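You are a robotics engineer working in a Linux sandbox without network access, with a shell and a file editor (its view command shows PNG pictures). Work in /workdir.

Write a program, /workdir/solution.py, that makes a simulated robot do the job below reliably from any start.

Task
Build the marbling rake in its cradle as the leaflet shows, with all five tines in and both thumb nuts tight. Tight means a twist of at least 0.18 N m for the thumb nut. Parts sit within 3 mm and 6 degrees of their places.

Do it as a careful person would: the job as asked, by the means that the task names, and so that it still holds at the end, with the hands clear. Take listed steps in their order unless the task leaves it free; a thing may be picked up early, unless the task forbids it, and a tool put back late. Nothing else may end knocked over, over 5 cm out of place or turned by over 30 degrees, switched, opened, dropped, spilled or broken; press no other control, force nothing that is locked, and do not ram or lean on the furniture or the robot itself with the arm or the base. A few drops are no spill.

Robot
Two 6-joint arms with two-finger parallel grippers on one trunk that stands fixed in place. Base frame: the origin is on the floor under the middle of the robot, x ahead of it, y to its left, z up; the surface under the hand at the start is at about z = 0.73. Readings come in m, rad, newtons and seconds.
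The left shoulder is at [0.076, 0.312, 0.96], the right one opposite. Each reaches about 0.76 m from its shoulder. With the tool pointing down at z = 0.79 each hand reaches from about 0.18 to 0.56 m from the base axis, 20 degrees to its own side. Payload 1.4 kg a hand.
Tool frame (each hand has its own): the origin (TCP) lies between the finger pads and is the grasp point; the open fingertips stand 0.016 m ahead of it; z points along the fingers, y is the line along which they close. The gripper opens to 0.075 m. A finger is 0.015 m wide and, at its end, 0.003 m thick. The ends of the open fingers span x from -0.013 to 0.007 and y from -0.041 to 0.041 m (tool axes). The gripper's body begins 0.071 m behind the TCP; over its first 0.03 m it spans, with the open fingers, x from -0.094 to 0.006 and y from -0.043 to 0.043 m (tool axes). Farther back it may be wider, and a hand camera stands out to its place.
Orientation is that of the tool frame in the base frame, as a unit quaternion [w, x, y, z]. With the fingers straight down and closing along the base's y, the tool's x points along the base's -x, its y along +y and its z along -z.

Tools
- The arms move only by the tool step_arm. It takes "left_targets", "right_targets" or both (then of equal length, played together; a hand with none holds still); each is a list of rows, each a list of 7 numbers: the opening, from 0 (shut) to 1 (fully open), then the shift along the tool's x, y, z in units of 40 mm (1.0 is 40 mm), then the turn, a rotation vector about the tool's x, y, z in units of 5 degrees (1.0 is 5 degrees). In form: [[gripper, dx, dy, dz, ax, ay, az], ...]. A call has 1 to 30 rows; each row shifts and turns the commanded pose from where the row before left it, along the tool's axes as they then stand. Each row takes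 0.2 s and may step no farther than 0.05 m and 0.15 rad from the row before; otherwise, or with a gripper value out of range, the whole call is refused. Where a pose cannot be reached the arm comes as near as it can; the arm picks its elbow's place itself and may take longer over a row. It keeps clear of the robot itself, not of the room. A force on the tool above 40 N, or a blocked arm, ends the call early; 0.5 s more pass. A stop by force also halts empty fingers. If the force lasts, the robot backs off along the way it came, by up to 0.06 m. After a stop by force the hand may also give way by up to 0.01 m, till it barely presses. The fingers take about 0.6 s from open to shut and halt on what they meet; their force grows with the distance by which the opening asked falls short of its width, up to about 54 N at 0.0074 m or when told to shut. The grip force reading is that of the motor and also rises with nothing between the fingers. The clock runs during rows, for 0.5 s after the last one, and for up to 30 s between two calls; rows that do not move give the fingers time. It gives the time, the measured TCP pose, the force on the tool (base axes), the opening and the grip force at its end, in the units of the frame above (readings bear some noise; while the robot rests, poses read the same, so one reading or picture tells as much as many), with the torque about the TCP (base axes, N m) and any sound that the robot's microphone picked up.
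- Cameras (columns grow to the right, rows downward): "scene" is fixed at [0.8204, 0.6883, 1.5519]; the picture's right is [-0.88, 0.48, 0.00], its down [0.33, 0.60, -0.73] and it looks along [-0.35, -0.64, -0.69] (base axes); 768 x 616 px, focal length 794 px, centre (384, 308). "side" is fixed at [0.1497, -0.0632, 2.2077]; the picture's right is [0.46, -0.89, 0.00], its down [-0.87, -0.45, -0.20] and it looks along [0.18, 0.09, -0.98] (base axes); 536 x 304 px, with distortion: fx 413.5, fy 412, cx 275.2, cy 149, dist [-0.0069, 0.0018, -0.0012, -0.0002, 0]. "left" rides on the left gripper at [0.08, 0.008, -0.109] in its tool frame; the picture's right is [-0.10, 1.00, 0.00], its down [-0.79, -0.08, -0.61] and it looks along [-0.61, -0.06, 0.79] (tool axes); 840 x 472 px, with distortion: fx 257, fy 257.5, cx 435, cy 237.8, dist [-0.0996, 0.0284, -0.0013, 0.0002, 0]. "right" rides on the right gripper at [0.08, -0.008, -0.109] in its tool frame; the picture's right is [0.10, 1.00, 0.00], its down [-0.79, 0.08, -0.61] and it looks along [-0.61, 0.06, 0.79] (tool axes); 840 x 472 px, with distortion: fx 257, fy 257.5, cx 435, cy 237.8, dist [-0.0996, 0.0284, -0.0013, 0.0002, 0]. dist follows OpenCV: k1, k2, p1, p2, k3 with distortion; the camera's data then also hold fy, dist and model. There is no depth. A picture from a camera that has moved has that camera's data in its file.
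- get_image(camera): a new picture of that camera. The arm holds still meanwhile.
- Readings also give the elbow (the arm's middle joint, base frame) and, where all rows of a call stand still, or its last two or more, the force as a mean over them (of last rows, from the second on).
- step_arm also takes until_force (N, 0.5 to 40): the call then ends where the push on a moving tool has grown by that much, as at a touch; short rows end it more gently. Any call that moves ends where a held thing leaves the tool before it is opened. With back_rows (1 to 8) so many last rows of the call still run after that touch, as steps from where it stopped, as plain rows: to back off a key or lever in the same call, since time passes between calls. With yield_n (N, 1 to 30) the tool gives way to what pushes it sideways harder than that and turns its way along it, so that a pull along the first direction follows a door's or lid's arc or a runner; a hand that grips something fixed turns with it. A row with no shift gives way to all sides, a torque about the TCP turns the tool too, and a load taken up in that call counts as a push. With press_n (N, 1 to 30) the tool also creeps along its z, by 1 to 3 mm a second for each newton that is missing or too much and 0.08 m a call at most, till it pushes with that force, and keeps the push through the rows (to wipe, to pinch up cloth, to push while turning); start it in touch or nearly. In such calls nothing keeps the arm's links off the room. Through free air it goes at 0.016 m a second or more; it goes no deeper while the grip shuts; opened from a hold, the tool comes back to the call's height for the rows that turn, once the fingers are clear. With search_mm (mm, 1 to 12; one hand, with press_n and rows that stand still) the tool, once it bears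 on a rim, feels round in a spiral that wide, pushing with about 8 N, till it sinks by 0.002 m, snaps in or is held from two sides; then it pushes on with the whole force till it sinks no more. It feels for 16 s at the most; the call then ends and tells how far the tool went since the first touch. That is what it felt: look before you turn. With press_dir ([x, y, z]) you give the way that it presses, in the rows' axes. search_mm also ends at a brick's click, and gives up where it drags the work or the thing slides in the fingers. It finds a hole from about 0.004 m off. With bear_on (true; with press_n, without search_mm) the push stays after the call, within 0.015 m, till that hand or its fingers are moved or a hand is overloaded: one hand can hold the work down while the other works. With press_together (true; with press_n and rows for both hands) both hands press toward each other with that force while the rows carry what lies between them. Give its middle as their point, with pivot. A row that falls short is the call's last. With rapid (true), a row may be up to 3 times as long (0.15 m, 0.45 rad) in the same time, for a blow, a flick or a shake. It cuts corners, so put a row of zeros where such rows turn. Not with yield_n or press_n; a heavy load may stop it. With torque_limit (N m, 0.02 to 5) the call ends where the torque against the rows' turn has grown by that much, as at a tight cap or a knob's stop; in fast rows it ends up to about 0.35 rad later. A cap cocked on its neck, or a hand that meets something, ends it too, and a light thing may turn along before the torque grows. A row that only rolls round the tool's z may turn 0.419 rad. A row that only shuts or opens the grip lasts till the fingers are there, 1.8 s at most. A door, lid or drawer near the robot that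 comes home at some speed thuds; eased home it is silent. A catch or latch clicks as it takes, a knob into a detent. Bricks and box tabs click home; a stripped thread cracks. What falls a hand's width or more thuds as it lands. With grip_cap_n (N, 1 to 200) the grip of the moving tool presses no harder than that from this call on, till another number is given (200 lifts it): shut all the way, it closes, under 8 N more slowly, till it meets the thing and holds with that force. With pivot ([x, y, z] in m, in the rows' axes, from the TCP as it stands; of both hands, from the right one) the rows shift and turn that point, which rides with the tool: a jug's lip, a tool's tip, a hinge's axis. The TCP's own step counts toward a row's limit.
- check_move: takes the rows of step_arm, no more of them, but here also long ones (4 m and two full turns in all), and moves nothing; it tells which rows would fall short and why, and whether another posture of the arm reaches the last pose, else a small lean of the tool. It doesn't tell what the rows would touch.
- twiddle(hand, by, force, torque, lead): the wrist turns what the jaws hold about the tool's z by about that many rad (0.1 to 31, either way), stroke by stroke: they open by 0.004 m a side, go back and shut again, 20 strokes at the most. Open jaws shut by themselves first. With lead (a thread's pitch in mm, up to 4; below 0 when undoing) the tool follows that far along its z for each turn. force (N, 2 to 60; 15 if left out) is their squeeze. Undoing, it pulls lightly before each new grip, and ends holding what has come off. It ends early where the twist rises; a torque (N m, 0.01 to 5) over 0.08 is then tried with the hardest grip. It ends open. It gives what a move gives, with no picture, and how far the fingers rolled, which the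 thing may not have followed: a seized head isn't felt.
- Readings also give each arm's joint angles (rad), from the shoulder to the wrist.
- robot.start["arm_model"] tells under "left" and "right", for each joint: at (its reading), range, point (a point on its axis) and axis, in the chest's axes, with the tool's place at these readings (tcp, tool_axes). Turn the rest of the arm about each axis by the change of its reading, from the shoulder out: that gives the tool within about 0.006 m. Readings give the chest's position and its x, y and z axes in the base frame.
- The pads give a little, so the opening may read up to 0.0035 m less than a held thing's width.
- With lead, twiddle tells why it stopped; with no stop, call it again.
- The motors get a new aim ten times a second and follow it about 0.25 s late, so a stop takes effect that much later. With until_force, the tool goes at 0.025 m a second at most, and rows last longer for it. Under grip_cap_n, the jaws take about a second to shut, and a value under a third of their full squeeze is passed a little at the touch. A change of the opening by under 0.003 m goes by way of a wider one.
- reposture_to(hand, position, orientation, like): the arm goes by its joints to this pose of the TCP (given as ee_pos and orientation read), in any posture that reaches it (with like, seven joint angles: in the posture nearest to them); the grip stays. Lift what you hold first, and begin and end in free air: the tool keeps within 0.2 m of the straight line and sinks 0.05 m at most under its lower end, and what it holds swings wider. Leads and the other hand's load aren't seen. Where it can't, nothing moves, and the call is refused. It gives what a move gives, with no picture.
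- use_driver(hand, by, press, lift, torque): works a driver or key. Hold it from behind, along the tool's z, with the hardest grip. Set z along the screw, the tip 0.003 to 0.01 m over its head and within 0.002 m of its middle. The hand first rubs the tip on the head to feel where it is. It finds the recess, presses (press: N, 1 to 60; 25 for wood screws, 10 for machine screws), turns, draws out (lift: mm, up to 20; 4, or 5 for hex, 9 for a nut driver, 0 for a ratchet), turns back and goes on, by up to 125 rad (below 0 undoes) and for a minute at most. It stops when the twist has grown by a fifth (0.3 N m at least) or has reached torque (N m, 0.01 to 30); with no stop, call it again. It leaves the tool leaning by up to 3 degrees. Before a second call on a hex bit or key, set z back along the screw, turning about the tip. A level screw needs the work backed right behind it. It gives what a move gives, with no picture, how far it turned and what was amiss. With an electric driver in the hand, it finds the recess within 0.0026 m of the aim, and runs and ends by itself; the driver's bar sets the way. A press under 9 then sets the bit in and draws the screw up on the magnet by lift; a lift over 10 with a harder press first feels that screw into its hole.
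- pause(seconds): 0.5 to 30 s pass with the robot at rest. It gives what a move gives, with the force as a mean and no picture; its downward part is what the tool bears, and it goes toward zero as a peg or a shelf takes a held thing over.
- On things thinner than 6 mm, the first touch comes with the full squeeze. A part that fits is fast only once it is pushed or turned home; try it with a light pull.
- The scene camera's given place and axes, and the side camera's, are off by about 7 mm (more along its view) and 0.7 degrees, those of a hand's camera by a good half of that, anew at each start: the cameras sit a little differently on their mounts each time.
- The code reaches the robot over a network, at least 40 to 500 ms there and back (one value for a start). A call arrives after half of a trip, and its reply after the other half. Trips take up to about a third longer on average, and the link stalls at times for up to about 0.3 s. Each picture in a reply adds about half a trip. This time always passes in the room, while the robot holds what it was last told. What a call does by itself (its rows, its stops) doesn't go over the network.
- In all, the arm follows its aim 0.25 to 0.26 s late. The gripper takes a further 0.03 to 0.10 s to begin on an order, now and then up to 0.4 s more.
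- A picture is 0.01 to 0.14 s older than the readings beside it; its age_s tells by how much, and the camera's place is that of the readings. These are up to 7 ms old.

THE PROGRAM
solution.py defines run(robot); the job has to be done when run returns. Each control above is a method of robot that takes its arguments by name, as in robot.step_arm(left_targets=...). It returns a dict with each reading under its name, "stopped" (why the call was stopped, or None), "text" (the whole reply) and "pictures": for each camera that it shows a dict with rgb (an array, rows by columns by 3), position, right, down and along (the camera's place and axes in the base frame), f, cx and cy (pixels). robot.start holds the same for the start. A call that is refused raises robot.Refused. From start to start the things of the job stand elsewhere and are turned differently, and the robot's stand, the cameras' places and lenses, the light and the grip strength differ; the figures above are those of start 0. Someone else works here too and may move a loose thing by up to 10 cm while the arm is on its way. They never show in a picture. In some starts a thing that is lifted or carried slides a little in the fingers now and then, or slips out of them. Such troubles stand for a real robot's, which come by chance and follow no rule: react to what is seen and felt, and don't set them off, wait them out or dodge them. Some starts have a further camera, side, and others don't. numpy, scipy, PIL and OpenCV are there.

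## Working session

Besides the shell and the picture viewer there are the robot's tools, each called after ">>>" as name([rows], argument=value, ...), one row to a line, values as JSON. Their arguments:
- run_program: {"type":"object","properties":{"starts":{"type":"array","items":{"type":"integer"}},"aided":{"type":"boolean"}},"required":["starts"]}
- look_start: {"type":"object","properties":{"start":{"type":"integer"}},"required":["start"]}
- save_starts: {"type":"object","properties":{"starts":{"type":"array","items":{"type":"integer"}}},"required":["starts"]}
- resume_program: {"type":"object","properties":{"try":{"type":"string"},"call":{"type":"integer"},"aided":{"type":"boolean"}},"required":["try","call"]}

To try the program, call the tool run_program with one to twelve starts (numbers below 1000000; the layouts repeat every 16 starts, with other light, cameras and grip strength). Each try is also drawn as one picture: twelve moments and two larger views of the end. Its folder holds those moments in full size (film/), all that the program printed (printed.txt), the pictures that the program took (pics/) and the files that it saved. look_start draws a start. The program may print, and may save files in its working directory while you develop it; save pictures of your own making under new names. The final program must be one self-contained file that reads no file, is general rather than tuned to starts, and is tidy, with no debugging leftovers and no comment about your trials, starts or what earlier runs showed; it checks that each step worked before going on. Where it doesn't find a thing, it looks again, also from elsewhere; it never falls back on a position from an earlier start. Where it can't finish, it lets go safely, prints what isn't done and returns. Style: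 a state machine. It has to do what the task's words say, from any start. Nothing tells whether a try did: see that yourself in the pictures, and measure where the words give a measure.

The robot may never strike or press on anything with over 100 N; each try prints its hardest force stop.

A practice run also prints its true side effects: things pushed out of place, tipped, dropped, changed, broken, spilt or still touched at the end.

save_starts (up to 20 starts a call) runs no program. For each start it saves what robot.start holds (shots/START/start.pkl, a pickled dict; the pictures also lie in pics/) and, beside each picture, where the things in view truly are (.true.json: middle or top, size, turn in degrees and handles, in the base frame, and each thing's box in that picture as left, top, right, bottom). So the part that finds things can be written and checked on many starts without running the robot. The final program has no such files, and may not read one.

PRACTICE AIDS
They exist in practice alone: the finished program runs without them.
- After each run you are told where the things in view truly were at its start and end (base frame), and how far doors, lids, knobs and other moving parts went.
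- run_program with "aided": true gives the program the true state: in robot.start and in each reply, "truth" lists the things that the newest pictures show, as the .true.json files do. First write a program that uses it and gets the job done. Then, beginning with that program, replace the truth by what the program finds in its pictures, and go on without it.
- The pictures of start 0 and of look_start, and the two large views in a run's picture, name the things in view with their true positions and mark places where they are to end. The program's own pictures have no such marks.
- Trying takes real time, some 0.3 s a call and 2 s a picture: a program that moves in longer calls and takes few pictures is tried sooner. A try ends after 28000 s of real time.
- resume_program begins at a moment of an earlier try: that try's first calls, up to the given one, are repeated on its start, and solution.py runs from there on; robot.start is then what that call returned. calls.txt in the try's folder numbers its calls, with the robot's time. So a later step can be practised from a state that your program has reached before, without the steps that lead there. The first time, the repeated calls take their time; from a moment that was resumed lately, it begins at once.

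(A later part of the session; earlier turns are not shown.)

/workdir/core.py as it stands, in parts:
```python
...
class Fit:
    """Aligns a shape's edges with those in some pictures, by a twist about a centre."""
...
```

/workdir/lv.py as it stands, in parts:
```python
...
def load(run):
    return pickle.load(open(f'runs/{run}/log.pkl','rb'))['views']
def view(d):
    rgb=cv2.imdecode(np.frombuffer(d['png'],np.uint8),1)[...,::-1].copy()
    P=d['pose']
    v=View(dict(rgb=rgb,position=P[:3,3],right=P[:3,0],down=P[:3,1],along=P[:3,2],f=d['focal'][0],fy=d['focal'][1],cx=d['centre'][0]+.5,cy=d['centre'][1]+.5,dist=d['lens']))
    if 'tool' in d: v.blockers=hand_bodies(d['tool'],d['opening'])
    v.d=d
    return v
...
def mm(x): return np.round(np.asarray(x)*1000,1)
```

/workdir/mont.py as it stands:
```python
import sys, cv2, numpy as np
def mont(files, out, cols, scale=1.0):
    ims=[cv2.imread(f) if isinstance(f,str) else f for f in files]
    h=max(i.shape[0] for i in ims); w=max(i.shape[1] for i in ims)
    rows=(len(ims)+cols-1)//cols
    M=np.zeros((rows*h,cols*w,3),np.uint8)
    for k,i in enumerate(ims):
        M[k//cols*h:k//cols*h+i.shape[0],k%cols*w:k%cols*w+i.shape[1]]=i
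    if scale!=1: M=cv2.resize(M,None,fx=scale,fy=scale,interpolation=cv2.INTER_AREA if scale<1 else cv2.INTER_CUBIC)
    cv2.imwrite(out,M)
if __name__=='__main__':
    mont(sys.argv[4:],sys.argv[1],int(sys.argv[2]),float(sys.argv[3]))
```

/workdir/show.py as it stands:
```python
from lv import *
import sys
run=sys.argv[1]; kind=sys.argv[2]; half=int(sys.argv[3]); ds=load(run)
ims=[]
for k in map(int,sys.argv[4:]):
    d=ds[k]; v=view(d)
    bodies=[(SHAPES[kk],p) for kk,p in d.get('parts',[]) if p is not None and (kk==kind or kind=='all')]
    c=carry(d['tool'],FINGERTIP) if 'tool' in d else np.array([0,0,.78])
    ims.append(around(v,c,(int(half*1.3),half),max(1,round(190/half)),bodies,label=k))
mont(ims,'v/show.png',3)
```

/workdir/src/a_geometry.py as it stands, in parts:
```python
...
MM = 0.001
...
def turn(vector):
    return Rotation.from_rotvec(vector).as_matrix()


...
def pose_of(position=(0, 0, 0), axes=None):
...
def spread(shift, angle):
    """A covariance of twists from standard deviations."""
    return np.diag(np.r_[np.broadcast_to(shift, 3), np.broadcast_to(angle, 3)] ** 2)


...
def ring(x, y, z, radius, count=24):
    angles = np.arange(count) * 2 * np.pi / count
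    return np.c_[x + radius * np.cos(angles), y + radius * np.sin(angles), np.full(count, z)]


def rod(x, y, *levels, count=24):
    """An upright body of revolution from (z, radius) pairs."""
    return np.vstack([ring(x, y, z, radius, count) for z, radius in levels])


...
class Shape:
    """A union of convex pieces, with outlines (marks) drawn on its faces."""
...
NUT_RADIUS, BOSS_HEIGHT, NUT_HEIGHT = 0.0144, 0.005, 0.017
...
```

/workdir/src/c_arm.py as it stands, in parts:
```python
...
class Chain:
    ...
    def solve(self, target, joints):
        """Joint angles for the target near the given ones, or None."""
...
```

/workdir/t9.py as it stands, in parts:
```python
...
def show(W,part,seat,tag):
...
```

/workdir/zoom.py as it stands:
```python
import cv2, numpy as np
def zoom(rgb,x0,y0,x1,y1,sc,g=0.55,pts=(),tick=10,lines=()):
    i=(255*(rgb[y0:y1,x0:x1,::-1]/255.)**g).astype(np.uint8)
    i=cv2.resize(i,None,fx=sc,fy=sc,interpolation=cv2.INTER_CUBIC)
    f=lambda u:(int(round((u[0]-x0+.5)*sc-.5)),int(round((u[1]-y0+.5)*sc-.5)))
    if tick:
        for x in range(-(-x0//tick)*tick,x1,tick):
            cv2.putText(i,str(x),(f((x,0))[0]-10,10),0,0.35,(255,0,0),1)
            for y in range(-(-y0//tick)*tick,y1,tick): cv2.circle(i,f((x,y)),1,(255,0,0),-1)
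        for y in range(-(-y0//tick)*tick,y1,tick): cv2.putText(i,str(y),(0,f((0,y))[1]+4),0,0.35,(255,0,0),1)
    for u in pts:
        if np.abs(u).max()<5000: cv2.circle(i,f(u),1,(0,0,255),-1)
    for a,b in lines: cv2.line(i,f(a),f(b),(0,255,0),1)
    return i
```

```bash
cd /workdir && cat lv.py && python show.py 022_start8 nut 40 129 134 135 138 139 140 144 152 151 && cat src/e_grips.py
```

```text
import pickle,cv2,numpy as np
from core import *
import core
from zoom import zoom
from mont import mont
np.set_printoptions(suppress=True,linewidth=200,precision=2)
def load(run):
    return pickle.load(open(f'runs/{run}/log.pkl','rb'))['views']
def view(d):
    rgb=cv2.imdecode(np.frombuffer(d['png'],np.uint8),1)[...,::-1].copy()
    P=d['pose']
    v=View(dict(rgb=rgb,position=P[:3,3],right=P[:3,0],down=P[:3,1],along=P[:3,2],f=d['focal'][0],fy=d['focal'][1],cx=d['centre'][0]+.5,cy=d['centre'][1]+.5,dist=d['lens']))
    if 'tool' in d: v.blockers=hand_bodies(d['tool'],d['opening'])
    v.d=d
    return v
def around(v,point,half,sc,bodies=(),g=0.6,flip=True,label=None,pts=()):
    u=v.project(np.array(point)).round().astype(int)
    hx,hy=(half,half) if np.isscalar(half) else half
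    x0=int(np.clip(u[0]-hx,0,v.size[0]-2*hx));y0=int(np.clip(u[1]-hy,0,v.size[1]-2*hy))
    P=[v.project(np.array(p)) for p in pts]
    for sh,po in bodies:
        p,_=v.edge_samples(sh,po)
        if len(p): P+=list(v.project(p))
    i=zoom(v.rgb,x0,y0,x0+2*hx,y0+2*hy,sc,g,pts=P,tick=0)
    if flip: i=i[::-1,::-1].copy()
    if label is not None: cv2.putText(i,str(label),(3,14),0,0.5,(0,0,255),1)
    return i
def mm(x): return np.round(np.asarray(x)*1000,1)
# ---------------------------------------------------------------- choosing grips

PAD = FINGERTIP - (3.5 * MM, 0, 3 * MM)
PAD_END = FINGERTIP - (5.5 * MM, 0, 1.5 * MM)
PAD_EDGE = FINGERTIP - (2 * MM, 0, 3 * MM)
SPARE_OPENING = 0.012
REGRASP_WORTH = 0.5


def grip_pose(centre, yaw, lean, side=0.0, pad=PAD):
    """The tool's pose that has a spot of the pads on either side of the centre; side tips the closing line."""
    axes = turn(UP * yaw) @ turn([side, 0, 0]) @ tool_axes(0, lean)
    return pose_of(centre - axes @ pad, axes)


def holds(centre, yaw, width, leans, worth=1.0, skews=(0,), sides=(0,), pads=(PAD,)):
    """Rows of (grip, width, whether it serves to fit the part, worth); only square grips of full worth do."""
    for lean, skew, side, pad in itertools.product(range(leans[0], leans[1] + 1, 5), skews, sides, pads):
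        share = (1.0 if pad is PAD else 0.7) * (1 - 0.15 * abs(abs(wrapped(lean * DEG, np.pi)) - 30 * DEG))
        share *= np.exp(-(abs(skew) + 1.5 * abs(side)) / 40)
        yield (grip_pose(np.array(centre), (yaw + skew) * DEG, lean * DEG, side * DEG, pad), width,
               worth >= 1 and not skew and not side, worth * share)


class Grips:
    """The ways to hold a kind of part, the turns that leave it alike, and how it can be tipped to lie on a table."""

    def __init__(self, turns, tips, rise, *rows):
        self.turns = np.array([spun(UP * angle) for angle in np.arange(turns) * 2 * np.pi / turns])
        self.tips, self.rise = np.multiply(tips, DEG), rise
        self.poses, self.widths, self.fitting, self.worth = (np.array(column) for column in zip(*itertools.chain(*rows)))


GRIPS = {
    "round": Grips(24, [(0, -84, 0)], 0.064, holds((0, 0, 0.007), 0, 0.014, (-70, 70), pads=(PAD, PAD_END))),
    "flat": Grips(2, [(0, -84, 0), (84, 0, 0)], 0.064,
                  holds((0, 0, 0.007), 0, 0.016, (-70, 70), pads=(PAD, PAD_END)),
                  holds((0, 0, 0.007), 90, 0.012, (-70, 70), pads=(PAD, PAD_END))),
    "handle": Grips(2, [(0, 0, 0)], 0.035, holds((0, 0, 0.027), 0, 0.064, (-90, 90), 1.4),
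                    holds((0, 0, 0.033), 0, 0.064, (-90, 90)),
                    holds((0, 0, 0.029), 90, 0.014, (-60, 60), 1.1),
                    holds((0, 0, 0.028), 0, 0.064, (25, 60), 0.9, (-10, 0, 10), (-10, 0, 10)),
                    holds((0, 0, 0.035), 0, 0.064, (25, 60), 0.4, (-10, 0, 10), (-10, 0, 10)),
                    *(holds((0, y, 0.038), 90, 0.014, (30, 65), 0.9, (-25, -12, 0, 12, 25), (-10, 0, 10)) for y in (-0.02, 0.02)),
                    *(holds((0, y, 0.007), 90, 0.028, (15, 50), 0.6, (-12, 0, 12)) for y in (-0.08, -0.05, 0.05, 0.08))),
    "nut": Grips(24, [(0, 0, 0), (0, 90, 0), (0, 180, 0)], 0.035, holds((0, 0, 0.011), 0, 0.029, (-180, 175), pads=(PAD, PAD_END)),
                 holds((0, 0, 0.012), 0, 0.029, (0, 50), 1.0, (0,), (-19, -14, -8, 8, 14, 19), (PAD, PAD_EDGE))),
}
FINGER_CORNERS = np.vstack([np.vstack(FINGERS[s].pieces[::3]) + (0, s * 0.02, 0) for s in (1, -1)])
BODY_CORNERS = np.vstack([PALM.pieces[0], CAMERA_HOUSING.pieces[1]])


def finger_worth(gap):
    return np.clip(gap / (2.5 * MM) - 0.1, 0, 1)


def body_worth(gap):
    return np.clip(gap / (12 * MM) - 0.25, 0, 1)


def table_worth(tools):
    """For an array of poses: how well the hand keeps clear of the table."""
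    fingers, body = ((tools[..., 2, :3] @ corners.T).min(-1) + tools[..., 2, 3] - TABLE_Z
                     for corners in (FINGER_CORNERS, BODY_CORNERS))
    return np.minimum(finger_worth(fingers + 1.5 * MM), body_worth(body))


def reach_worth(arm, tools, *moves):
    """For an array of poses: how well the arm takes them, and those that the moves make of them."""
    ease = np.min([arm.ease(move @ tools) for move in (np.eye(4), *moves)], axis=0)
    return np.sqrt(ease.clip(0)) * (table_worth(tools) > 0)


def room_worth(tool, opening, obstacles):
    """How well the hand keeps clear of the obstacles: 1 with room to spare, 0 when it may touch."""
    bodies = hand_bodies(tool, min(opening, FULL_OPENING)) + [(CAMERA_HOUSING, tool)]
    worth = body_worth(clearance(bodies[2:], obstacles, 15 * MM))
    fingers = [(shape, shifted(pose, 1.5 * MM * UP)) for shape, pose in bodies[:2]]
    return worth and min(worth, finger_worth(clearance(fingers, obstacles, 2.75 * MM)))


def way_in(tool, opening, obstacles):
    """The direction from which the open hand best comes to a pose, and how well it keeps clear on the way."""
    best, there = (0.0, UP), room_worth(tool, opening, obstacles)
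    for way in ways_off(tool):
        if best[0] < there:
            worth = min(there, *(room_worth(shifted(tool, far * way), opening, obstacles) for far in (0.012, 0.024, 0.036)))
            best = max(best, (worth, way), key=lambda choice: choice[0])
    return best


def lying(shape, axes, spot):
    """The pose in which a shape with these axes lies on the table, with its middle over a spot."""
    lowest = (np.vstack(shape.pieces) @ axes[2]).min()
    return pose_of((*(spot - axes[:2] @ (shape.low + shape.high) / 2), TABLE_Z - lowest), axes)


class Route:
    """Rates the ways to bring a part to its seat, if need be by laying it down and taking it anew."""

    def __init__(self, place, part, seat):
        self.place, self.part, self.grips = place, part, GRIPS[part.kind]
        self.obstacles, self.seats = place.obstacles(part), seat @ self.grips.turns
        self.moves = [pose_of(UP * self.grips.rise)]
        self.seat_moves = self.moves + [spun(-UP * angle * DEG, seat[:3, 3]) for angle in (30, 60) if part.kind == "nut"]
        rests = (lying(part.shape, turn(UP * yaw * DEG) @ turn(tip), spot)
                 for spot in place.spots for tip in self.grips.tips for yaw in range(0, 360, 30))
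        self.rests = np.array([rest for rest in rests if clearance([(part.shape, rest)], [(JIG, np.eye(4))] + place.things(part), 0.04) >= 0.04])
        tools = np.stack([self.rests, self.rests @ spun(UP * np.pi)])[:, :, None] @ self.grips.poses
        self.at_rests = np.array([reach_worth(arm, tools, *self.moves) for arm in place.arms]) * table_worth(tools)
        self.onward = np.array([[fitting and self.to_seat(arm, pose, width)[0]
                                 for pose, width, fitting in zip(self.grips.poses, self.grips.widths, self.grips.fitting)]
                                for arm in place.arms], float)
        for _ in range(3):
            self.rest_worths = REGRASP_WORTH * (self.at_rests * (self.onward * self.grips.worth)[:, None, None]).max((0, 1, 3))
            self.onward = np.maximum(self.onward, (self.at_rests * self.rest_worths[:, None]).max((1, 2)))

    def to_seat(self, arm, grip, width):
        """The worth of a grip for fitting the part, and the part's pose in the seat."""
        tools = self.seats @ grip
        sideways = abs(np.array([heading_of(tool) for tool in tools]))
        worth, index = best_of(reach_worth(arm, tools, *self.seat_moves) * (1 - 0.04 * sideways),
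                               lambda k: min(room_worth(move @ tools[k], width + 0.006, self.obstacles)
                                             for move in (np.eye(4), *self.seat_moves[1:])))
        return worth, index and self.seats[index]

    def to_rest(self, arm, grip, width):
        """The worth of laying the part down from a grip, and its pose on the table."""
        poses = np.stack([self.rests, self.rests @ spun(UP * np.pi)])
        worth, index = best_of(reach_worth(arm, poses @ grip, *self.moves) * self.rest_worths,
                               lambda *k: room_worth(poses[k] @ grip, width + SPARE_OPENING, self.obstacles))
        return worth, index and poses[index]

    def take(self, obstacles):
        """The worth of the best way to take the part from where it lies, the arm, the grip's number and the tool's pose."""
        arms, grips = self.place.arms, self.grips
        obstacles = obstacles + [(self.part.shape, self.part.pose)]
        tools = (self.part.pose @ grips.turns)[:, None] @ grips.poses
        bounds = np.array([reach_worth(arm, tools, *self.moves) for arm in arms]) * (self.onward * grips.worth)[:, None]
        bounds *= 1 - 0.04 * abs(np.arctan2(-tools[..., 0, 1], tools[..., 1, 1]))
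        for failed in self.part.failed_grips:
            bounds *= np.where(np.linalg.norm(tools[..., :3, :3] - failed[:3, :3], axis=(-2, -1)) < 0.5, 0.5, 1)
        worth, index = best_of(bounds, lambda _, *k: way_in(tools[k], grips.widths[k[1]] + SPARE_OPENING, obstacles)[0])
        return (worth, arms[index[0]], index[2], tools[index[1:]]) if index else (0.0, None, None, None)
```

View /workdir/v/show.png

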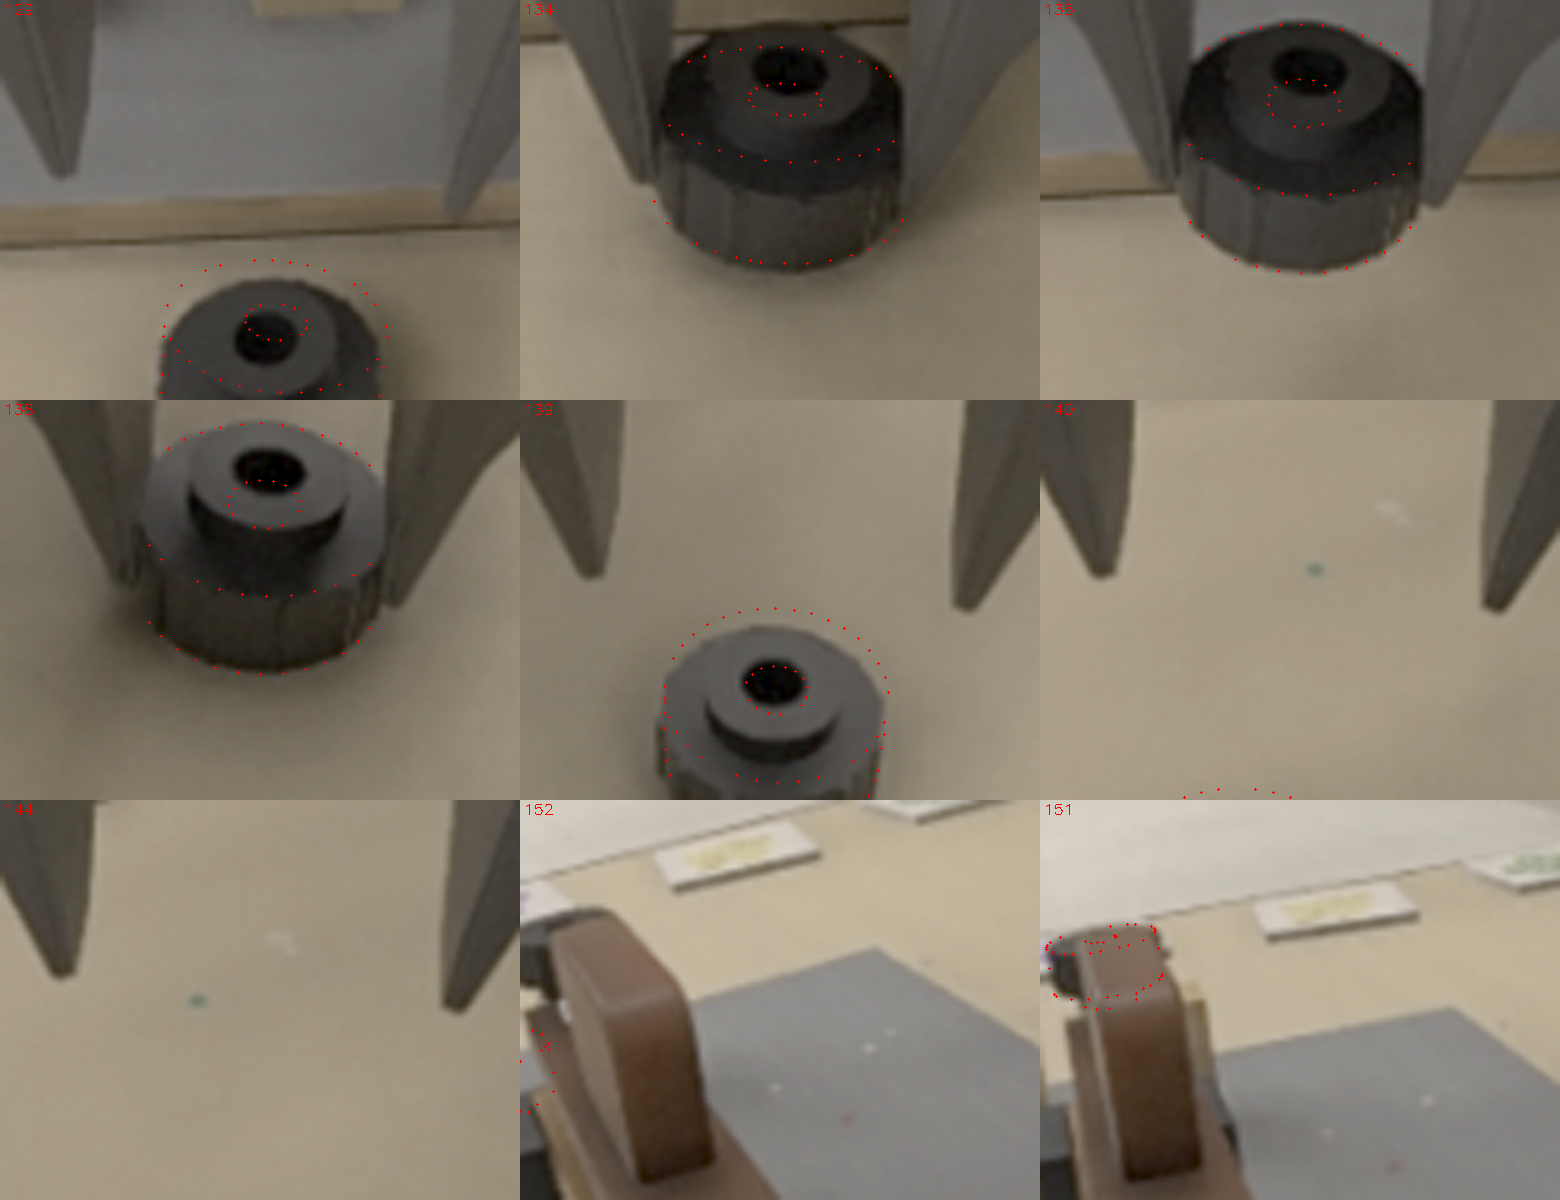

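```bash
cd /workdir && python -c "
from lv import *
np.set_printoptions(precision=3)
ds=load('022_start8')
L=pickle.load(open('runs/022_start8/log.pkl','rb'))
ch=L['states'][0]['chains'][1]; print(ch['low'],ch['high'])
for k in list(range(136,156)):
    d=ds[k]
    if 'joints' in d: print(k,d['side'][0],d['call'],d['joints'],d['aim']-d['joints'],mm(d['tool'][:3,3]))
print(L['states'][0]['base'])
"; python show.py 022_start9 all 110 213 214 215; cp v/show.png v/show2.png;  python show.py 022_start0 all 110 166 167 168; python -c "
import cv2,numpy as np
cv2.imwrite('v/show.png',np.vstack([cv2.imread('v/show2.png'),cv2.imread('v/show.png')]))"
```

```text
[-2.583 -1.536  0.035 -1.536  0.035 -2.059] [3.019 2.059 3.054 1.536 3.107 2.059]
136 r 332 [ 0.749  0.307  2.269  0.408  1.335 -1.281] [ 0.01  -0.008 -0.001  0.009 -0.004 -0.01 ] [-261.8 -154.6  786.8]
137 r 334 [ 0.755  0.39   2.3    0.306  1.332 -1.281] [ 0.009  0.012 -0.005  0.006 -0.002 -0.   ] [-266.4 -154.5  759.5]
138 r 336 [ 0.755  0.42   2.302  0.275  1.337 -1.29 ] [ 0.003  0.015  0.    -0.006  0.008  0.001] [-265.  -154.1  751.5]
139 r 339 [ 0.754  0.305  2.267  0.424  1.338 -1.292] [-0.003 -0.012 -0.012  0.007  0.002 -0.005] [-264.8 -155.4  787.6]
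140 r 343 [0.923 0.313 2.208 0.616 2.1   1.766] [ 0.01   0.062 -0.006 -0.058  0.008  0.009] [-272.  -152.9  802.6]
141 r 349 [0.938 0.306 2.21  0.628 2.103 1.775] [ 0.03   0.168  0.031 -0.175  0.006  0.042] [-275.5 -153.   804.2]
142 r 354 [0.942 0.25  2.246 0.636 2.103 1.775] [ 0.029  0.219  0.031 -0.204  0.002  0.047] [-281.  -158.   812.2]
143 r 360 [0.942 0.274 2.225 0.646 2.101 1.768] [ 0.031  0.241  0.038 -0.25   0.001  0.052] [-280.  -156.7  810.4]
144 r 365 [0.936 0.238 2.263 0.641 2.101 1.761] [ 0.024  0.267  0.044 -0.271  0.     0.059] [-284.7 -164.5  812.2]
147 r 379 [0.486 0.59  1.534 0.332 1.442 1.101] [ 0.007 -0.013  0.129 -0.099  0.001  0.009] [-44.5 -54.8 891.5]
148 r 381 [ 0.914 -0.248  1.998  0.871  1.742  0.702] [ 0.035 -0.064  0.125 -0.04   0.023  0.027] [-307.3 -130.6  992.7]
149 l 385 [ 0.881  0.825  1.096  0.885  1.34  -0.494] [ 0.003  0.     0.004 -0.006  0.006  0.002] [-184.7 -144.8  868.5]
150 r 388 [ 0.744 -0.254  2.645 -0.161  1.721 -0.471] [ 0.031 -0.027  0.114 -0.083  0.028  0.01 ] [-216.6 -173.2  885.3]
151 r 390 [ 0.277  1.014  0.735  0.984  0.859 -0.764] [-0.012 -0.094  0.281 -0.16  -0.011 -0.01 ] [  13.9 -122.8  891.5]
152 r 392 [ 0.311  1.17   0.32   1.179  0.929 -0.628] [ 0.187 -0.583  1.179 -0.687  0.992  1.573] [  25.3 -107.3  917.5]
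155 l 401 [0.434 0.668 1.408 0.655 1.541 0.515] [ 0.005  0.01  -0.005 -0.008  0.012  0.012] [-64.7  24.1 864.5]
[[ 1.     0.004  0.    -0.556]
 [-0.004  1.     0.    -0.05 ]
 [ 0.     0.     1.     0.   ]
 [ 0.     0.     0.     1.   ]]
```

View /workdir/v/show.png

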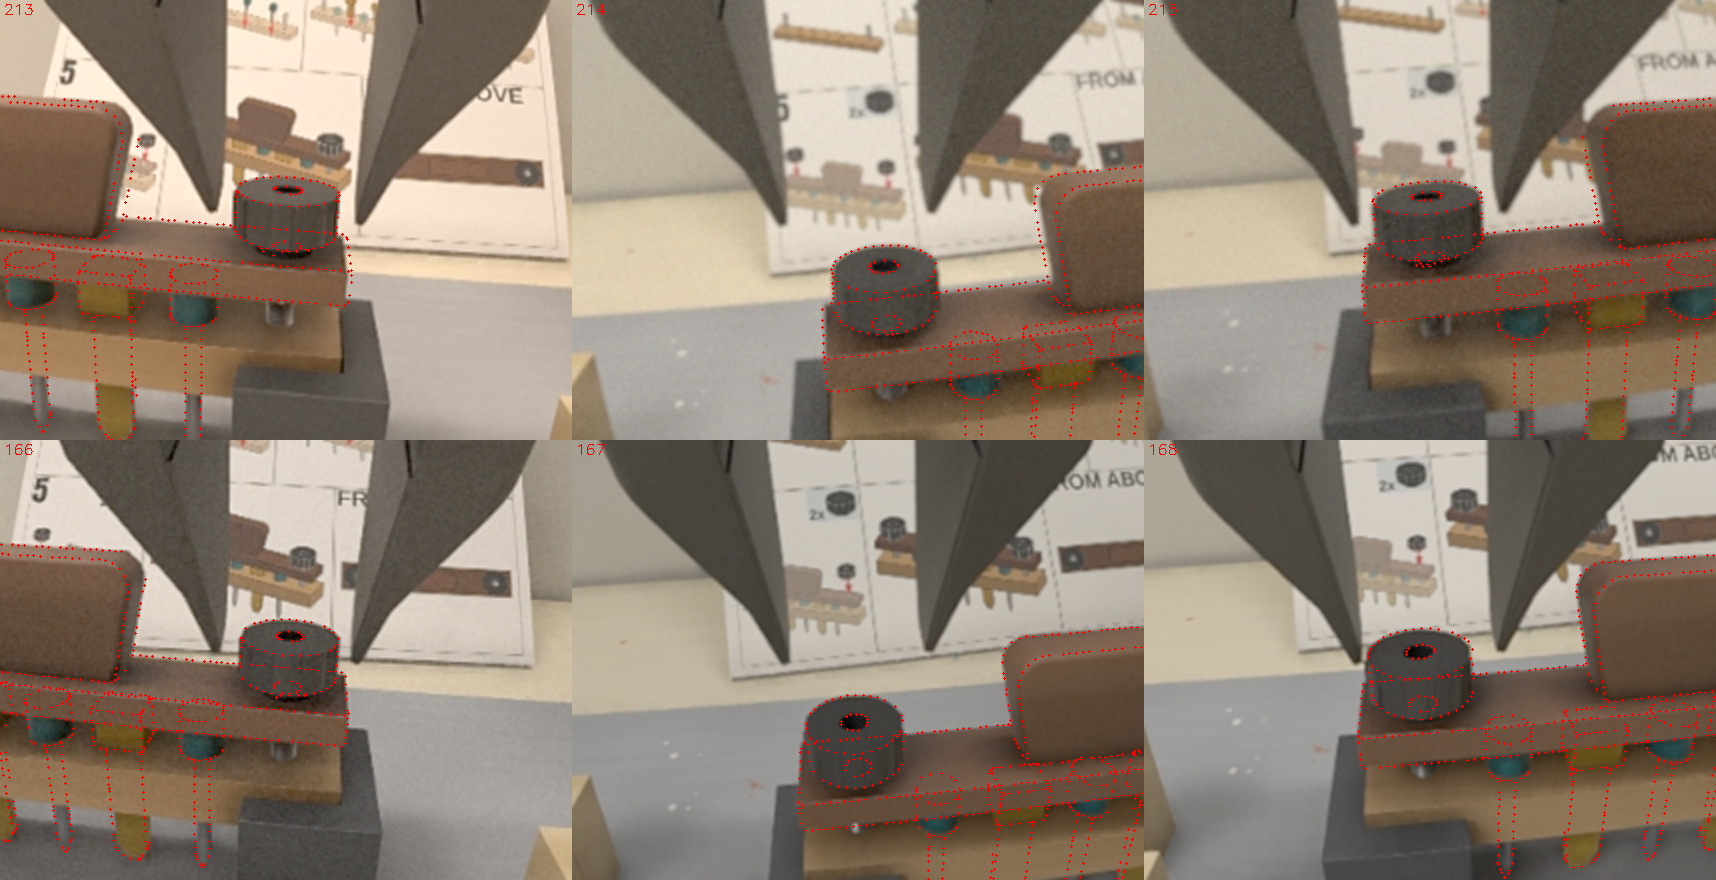

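```bash
cd /workdir && sed -n '325,385p' runs/022_start23/dev.txt | cut -c1-170; cat > t21.py <<'E'
from lv import *
ds=load('022_start8')
def nut(rb,hb,R=NUT_RADIUS,H=NUT_HEIGHT):
    return Shape([rod(0,0,(hb,R),(H,R),count=36),rod(0,0,(0,rb),(hb,rb))],[ring(0,0,z,0.0041,16) for z in (0,H)],1*MM)
P0=pose_of((-.1216,-.2093,.7471),turn([np.pi,0,0]))
P1=pose_of((-.2678,-.151,.7475),turn([np.pi,0,0]))
for rb in (7,8,8.5,9,9.5):
  for hb in (4,5,6):
    sh=nut(rb*MM,hb*MM); out=[]
    for P,ks in ((P0,(13,14,129,130,131,133)),(P1,(139,141,143,149,150))):
        for k in ks:
            f=Fit(sh,P,[view(ds[k])],spread(2*MM,0.02)).solve(0.9,1,(3,2,1.5)); out.append(f.support)
    print(rb,hb,np.round(out,2),round(np.mean(out),3))
E
python t21.py
```

```text
   down to=-7.0 off=[3.  0.5 1.6]
155 r bring_to_seat c383 0.81  [-0.1  0.2 -1.7] held 0.85/60  [ 0.   0.   0.  -0.5  0.8 -0. ]
156 r align c385 0.91  [ 0.2 -0.1  1. ] held 0.84/58  [ 0.  -0.   0.  -0.3  0.2  0.1]
157 r align c390 0.91  [-0.2  0.1 -0.2] held 0.86/57  [ 0.   0.   0.  -0.4  0.2  0.2]
158 r align c394 0.92  [-0.1 -0.  -0. ] held 0.86/58  [ 0.  -0.  -0.  -0.7  0.8  0. ]
159 r let_down c396 0.91  [0.1 0.1 0.6] held 0.89/58  [ 0.   0.   0.  -0.6  0.1  0.3]
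   down to=-7.0 off=[4.6 0.3 1.6]
160 r bring_to_seat c398 0.82  [-0.   0.2 -1.4] held 0.88/57  [ 0.   0.  -0.  -0.   0.   0.1]
161 r align c400 0.91  [ 0.  -0.4  1.1] held 0.93/57  [-0.  -0.  -0.  -0.2  0.   0.1]
162 r align c405 0.91  [-0.  -0.1 -0.6] held 0.93/59  [-0.   0.  -0.  -0.5  1.  -0.1]
163 r let_down c407 0.92  [ 0.4 -0.4  1. ] held 0.89/60  [ 0.   0.   0.  -0.6  0.8 -0. ]
   down to=-7.0 off=[ 2.9 -0.   1.6]
164 r bring_to_seat c409 0.92  [-0.4 -0.  -1.2] held 0.90/57  [ 0.   0.   0.  -0.  -0.3  0.2]
165 r align c411 0.92  [ 0.4 -0.6  0.9] held 0.93/57  [ 0.  -0.  -0.   0.1  0.1 -0. ]
166 r align c416 0.91  [-0.3  0.6 -0.2] held 0.90/57  [ 0.   0.  -0.   0.  -0.2  0.2]
167 r align c421 0.90  [-0.1 -0.   0.1] held 0.89/57  [-0.  -0.  -0.  -0.3  0.5 -0. ]
168 r let_down c423 0.90  [0.1 0.5 0.8] held 0.88/57  [-0.   0.  -0.  -0.2  0.3  0. ]
   down to=-7.0 off=[2.7 0.1 1.6]
169 r bring_to_seat c425 0.81  [-0.1  0.3 -2. ] held 0.94/60  [-0.1 -0.  -0.   0.1  0.2 -0.1]
170 r align c427 0.89  [-0.2 -0.1  0.4] held 0.93/60  [ 0.   0.   0.  -0.3  0.7 -0.1]
171 r align c430 0.90  [ 0.5 -0.6  0.4] held 0.92/60  [-0.   0.   0.  -0.4  0.6 -0. ]
172 r let_down c432 0.89  [-0.   0.2  1.2] held 0.88/57  [ 0.   0.   0.   0.3 -0.2  0. ]
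   down to=-7.0 off=[1.9 0.2 1.4]
173 r bring_to_seat c434 0.82  [-0.2  0.2 -1.8] held 0.86/57  [ 0.  -0.  -0.  -0.4  0.4  0. ]
174 r align c436 0.90  [-0.1 -0.2  0.4] held 0.91/61  [-0.   0.   0.  -0.   0.4 -0.1]
175 r align c439 0.91  [-0.1  0.1  0.2] held 0.90/58  [ 0.   0.   0.   0.2 -0.1  0. ]
176 r let_down c441 0.91  [0.4 0.6 0.9] held 0.87/59  [-0.  -0.   0.  -0.1  0.6 -0.2]
   down to=-7.0 off=[3.2 1.7 1.5]
177 r bring_to_seat c443 0.78  [-0.1 -0.3 -1.6] held 0.90/57  [ 0.1  0.   0.  -0.1 -0.8  0.5]
178 r align c445 0.91  [-0.2  0.   0.3] held 0.92/57  [ 0.  -0.  -0.  -0.2 -0.3  0.3]
179 r align c448 0.91  [-0.1 -0.   0.4] held 0.88/57  [-0.   0.  -0.  -0.3  0.   0.2]
180 r align c451 0.90  [ 0.4 -1.7  0.1] held 0.92/60  [-0.   0.  -0.  -0.3 -0.2  0.3]
181 r align c453 0.91  [ 0.1 -0.1 -0. ] held 0.95/58  [-0.   0.   0.  -0.3  0.6 -0.1]
182 r let_down c455 0.89  [ 0.3 -0.6  0.9] held 0.88/58  [ 0.  -0.   0.   0.1  0.4 -0.2]
   down to=-7.0 off=[2.1 0.4 1.5]
183 r bring_to_seat c457 0.92  [-0.5  0.6 -1.6] held 0.92/57  [ 0.   0.   0.   0.3 -0.5  0.2]
184 r align c459 0.90  [0.  1.6 1.1] held 0.90/57  [-0.  -0.  -0.   0.2 -0.2  0.1]
185 r align c462 0.90  [-0.5  0.7 -0.5] held 0.89/57  [-0.  -0.   0.  -0.   0.1  0. ]
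186 r align c467 0.90  [ 0.  -0.1 -0. ] held 0.88/57  [ 0.   0.  -0.   0.1 -0.1  0.1]
187 r align c469 0.90  [ 0.1 -0.1  0.1] held 0.91/57  [ 0.  -0.   0.  -0.1 -0.   0.1]
188 r let_down c471 0.90  [0.3 0.3 0.8] held 0.91/57  [ 0.   0.   0.   0.1 -0.2  0.1]
   down to=-7.0 off=[ 2.1 -0.3  1.4]
189 r bring_to_seat c473 0.81  [-0.3 -0.2 -1.6] held 0.84/57  [-0.  -0.  -0.  -0.1  0.3 -0.1]
Setback: the thumb nut does not go into its place
== RECOVER thumb nut c473 t854
190 r recover c476 0.92  [-0.  -0.2  0.4] held 0.90/57  [ 0.   0.   0.   0.3 -0.1 -0. ]
== CARRY thumb nut c476 t858
   carry seat=0.98 rest=0.0
== FIT thumb nut c476 t859
191 r bring_to_seat c478 0.92  [ 0.2 -0.4  1. ] held 0.89/57  [-0.   0.  -0.   0.2  0.1 -0.1]
192 r align c480 0.91  [ 0.  -0.3 -0.2] held 0.92/57  [-0.  -0.  -0.  -0.2  0.5 -0.1]
193 r align c485 0.90  [ 0.3  0.5 -0.7] held 0.87/57  [-0.  -0.   0.   0.   0.2 -0.1]
194 r let_down c487 0.89  [-0.3 -0.2  1.2] held 0.86/60  [-0.  -0.   0.  -0.6  0.7  0. ]
   down to=-7.0 off=[3.2 1.  1.5]
195 r bring_to_seat c489 0.90  [-0.3 -0.2 -1.9] held 0.88/57  [ 0.   0.   0.   0.1  0.2 -0. ]
196 r align c491 0.91  [ 0.4 -0.1  1.3] held 0.91/57  [ 0.   0.  -0.   0.1 -0.   0. ]
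197 r align c496 0.89  [-0.2  0.3 -0.4] held 0.87/57  [-0.  -0.  -0.  -0.2  0.3  0. ]
198 r align c501 0.89  [ 0.3 -1.4 -0.2] held 0.94/58  [-0.  -0.  -0.   0.   1.  -0.4]
199 r align c506 0.90  [ 0.1 -0.5  0. ] held 0.89/56  [ 0.   0.   0.   0.4 -0.2 -0.1]
200 r let_down c509 0.87  [-0.   1.3  0.9] held 0.91/57  [ 0.  -0.   0.   0.1  0.7 -0.4]
   down to=-7.0 off=[2.6 1.1 1.4]
7 4 [0.57 0.5  0.68 0.63 0.64 0.64 0.68 0.64 0.59 0.64 0.65] 0.624
7 5 [0.68 0.57 0.7  0.74 0.71 0.7  0.71 0.68 0.62 0.66 0.69] 0.678
7 6 [0.61 0.58 0.66 0.66 0.63 0.65 0.71 0.65 0.62 0.64 0.64] 0.641
8 4 [0.57 0.57 0.7  0.61 0.66 0.71 0.69 0.64 0.62 0.72 0.63] 0.648
8 5 [0.65 0.68 0.62 0.66 0.67 0.67 0.68 0.66 0.63 0.7  0.6 ] 0.657
8 6 [0.59 0.71 0.71 0.64 0.63 0.68 0.65 0.7  0.67 0.66 0.65] 0.664
8.5 4 [0.66 0.66 0.79 0.74 0.68 0.71 0.79 0.66 0.7  0.75 0.71] 0.713
8.5 5 [0.8  0.8  0.88 0.87 0.83 0.88 0.86 0.88 0.88 0.76 0.88] 0.847
8.5 6 [0.74 0.78 0.78 0.78 0.76 0.76 0.82 0.86 0.83 0.78 0.84] 0.794
9 4 [0.73 0.71 0.86 0.79 0.81 0.77 0.8  0.75 0.8  0.77 0.82] 0.783
9 5 [0.88 0.8  0.85 0.89 0.9  0.89 0.83 0.91 0.87 0.77 0.89] 0.861
9 6 [0.86 0.75 0.84 0.82 0.79 0.81 0.89 0.85 0.79 0.79 0.85] 0.821
9.5 4 [0.65 0.68 0.78 0.72 0.76 0.67 0.66 0.8  0.67 0.77 0.68] 0.713
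9.5 5 [0.77 0.74 0.8  0.8  0.82 0.78 0.84 0.83 0.77 0.75 0.79] 0.791
9.5 6 [0.7  0.67 0.72 0.74 0.72 0.64 0.8  0.75 0.69 0.74 0.65] 0.711
```

```bash
cd /workdir && sed -n '300,324p' runs/022_start23/dev.txt | cut -c1-170; sed -n '386,412p' runs/022_start23/dev.txt | grep -v align | cut -c1-170; cat > t21.py <<'E'
from lv import *
ds=load('022_start23')
def nut(rb,hb,R=NUT_RADIUS,H=NUT_HEIGHT):
    return Shape([rod(0,0,(hb,R),(H,R),count=36),rod(0,0,(0,rb),(hb,rb))],[ring(0,0,z,0.0041,16) for z in (0,H)],1.5*MM)
for k in (158,159,163,168,172,188):
  d=ds[k]; P=d['tool']@d['held'][1]
  for rb in (7,8.9):
    f=Fit(nut(rb*MM,5*MM),P,[view(d)],spread(4*MM,0.1)).solve(0.99,2,(3,2,1.5)); print(k,rb,round(f.support,2),f.count,mm(f.twist),mm(P[:3,3]))
E
python t21.py; python show.py 022_start23 nut 45 150 152 154 159 168 188
```

```text
   fitted off=[ 0.2  0.2  0.1 -0.4 -0.1  0.2] support=0.9420289993286133 count=69
== CHOOSE thumb nut c360 t674
   plan part=thumb nut worth=0.96 arm=right g=78 heading=-8 lean=48 side=-21 fitting=True
== TAKE thumb nut c360 t677
146 r take c364 0.94  [0.1 0.8 1.2] 
     measure handle 0.93/102 [ 0.5 -0.6  0.2  1.9  0.4 -4.7] z 809.0
     measure nut 0.78/46 [ 0.3 -0.2 -0.7  0.7 -0.7 -0.4] z 826.3
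     measure nut 0.57/60 [-0.2 -5.6  0.4  2.9  0.  10. ] z 735.7
147 r align c367 0.91  [-0.1 -0.1  0. ] 
     measure nut 0.58/62 [ 0.5 -0.6 -0.3  0.7 -1.4  6.3] z 735.5
148 r align c369 0.91  [-0.2 -0.4 -0.4] 
     measure nut 0.51/65 [ 0.2 -0.1 -0.3  0.4  0.6 -0.1] z 735.2
   at grip miss=[-1.1 -0.2  0.5 -3.4 -6.8  0.7]
   shut opening=29.5 width=29.0
149 r take c371 0.92  [-0.1 -0.2 -0.2] 
     measure nut 0.62/59 [ -1.7  -0.3  -3.    7.  -19.3  11.9] z 732.2
150 r measure_grip c373 0.94  [-0.3  0.2 -0.4] held 0.38/62  [ 0.1 -0.   0.1  0.5 -1.6 -0.2]
   grip was=0.3751457631587982 now=[0.88, 0.88] change=[ -1.3   3.7   1.6 324.6 200.8 122.3]
== CARRY thumb nut c373 t698
   carry seat=0.98 rest=0.0
== FIT thumb nut c373 t698
151 r bring_to_seat c375 0.91  [-0.3  0.5  0.5] held 0.91/57  [ 0.  -0.1  0.  -0.9  0.8 -0. ]
152 r align c377 0.90  [ 0.3 -0.1  0.7] held 0.91/58  [-0.  -0.1 -0.  -1.   0.7  0.2]
153 r align c379 0.92  [-0.2  0.1 -0.2] held 0.92/58  [ 0.   0.  -0.  -0.8  0.6  0.2]
154 r let_down c381 0.90  [ 0.1 -0.3  0.7] held 0.89/61  [-0.   0.  -0.  -0.7  1.  -0. ]
201 r bring_to_seat c511 0.77  [-0.3  0.2 -1.6] held 0.94/57  [ 0.   0.   0.   0.4  0.  -0.1]
204 r let_down c518 0.90  [ 0.5 -1.1  1. ] held 0.88/57  [-0.  -0.  -0.  -0.1  0.6 -0.2]
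   down to=-7.0 off=[ 3.3 -0.5  1.5]
205 r bring_to_seat c520 0.91  [-0.4 -0.1 -1.5] held 0.90/56  [ 0.   0.   0.   0.1  0.2 -0.1]
208 r let_down c526 0.88  [0.1 0.3 0.8] held 0.88/59  [-0.  -0.   0.  -0.2  0.7 -0.2]
   down to=-7.0 off=[3.  1.1 1.4]
209 r bring_to_seat c528 0.90  [-0.3  0.  -1.5] held 0.91/56  [ 0.   0.   0.   0.3 -0.3  0.1]
214 r let_down c540 0.88  [-0.2  1.1  0.6] held 0.95/58  [-0.1  0.  -0.   0.2  1.5 -0.7]
   down to=-7.0 off=[-1.8 -0.6 -2.6]
215 r fit c544 0.91  [ 0.7 -0.  -1.5] 
     measure nut 0.80/67 [-0.1  0.4 -0.4 -0.4 -0.4  0.1] z 826.4
   fitted off=[-0.4  0.3 -0.4 -0.2 -0.5 -4.7] support=0.8002013564109802 count=67
== CHOOSE thumb nut c544 t954
== SCREW thumb nut c544 t954
   spanner side=right lean=30 heading=70 sweep=110
216 r gauge c547 0.88  [-0.2 -1.6  0.7] 
   gauge support=0.78 count=65 reckoned=7.45 change=-0.58 rake=[ 0.6 -0.2  0.  -0.1  0.1  0.7]
217 r gauge c550 0.87  [-0.1  0.  -0.2] 
   gauge support=0.83 count=69 reckoned=6.87 change=0.02 rake=[ 0.6 -0.2  0.  -0.1  0.   1.2]
158 7 0.9 61 [-0.3  0.   0.1  3.1 11.8 23.9] [ -0.9 -78.2 833.7]
158 8.9 0.9 63 [-0.2  0.   0.1  0.8  6.  -9.9] [ -0.9 -78.2 833.7]
159 7 0.88 61 [ -0.2   0.    0.1   2.3   3.5 -10.2] [  4.2 -77.7 831.6]
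159 8.9 0.89 62 [ 0.2  0.2 -0.1  4.1  1.6 -7. ] [  4.2 -77.7 831.6]
163 7 0.9 59 [-0.1  0.  -0.   0.1  4.5 -7.3] [  2.5 -78.1 831.5]
163 8.9 0.89 62 [-0.1  0.   0.   0.8  5.2 -7.1] [  2.5 -78.1 831.5]
168 7 0.89 62 [ -0.2  -0.    0.1   0.2   2.8 -10. ] [  2.3 -77.9 831.5]
168 8.9 0.9 62 [ 0.3  0.2 -0.2  3.6 -0.5 -7.2] [  2.3 -77.9 831.5]
172 7 0.91 60 [ 0.   0.  -0.  -0.3 -4.2 -7.6] [  1.5 -77.9 831.4]
172 8.9 0.89 63 [ 0.3  0.1 -0.2 -0.1 -3.9 -7. ] [  1.5 -77.9 831.4]
188 7 0.92 59 [-0.2 -0.1  0.1 -2.4 -1.5 -9.2] [  1.9 -78.3 831.4]
188 8.9 0.9 62 [-0.1 -0.1  0.1 -1.7 -3.  -9.2] [  1.9 -78.3 831.4]
```

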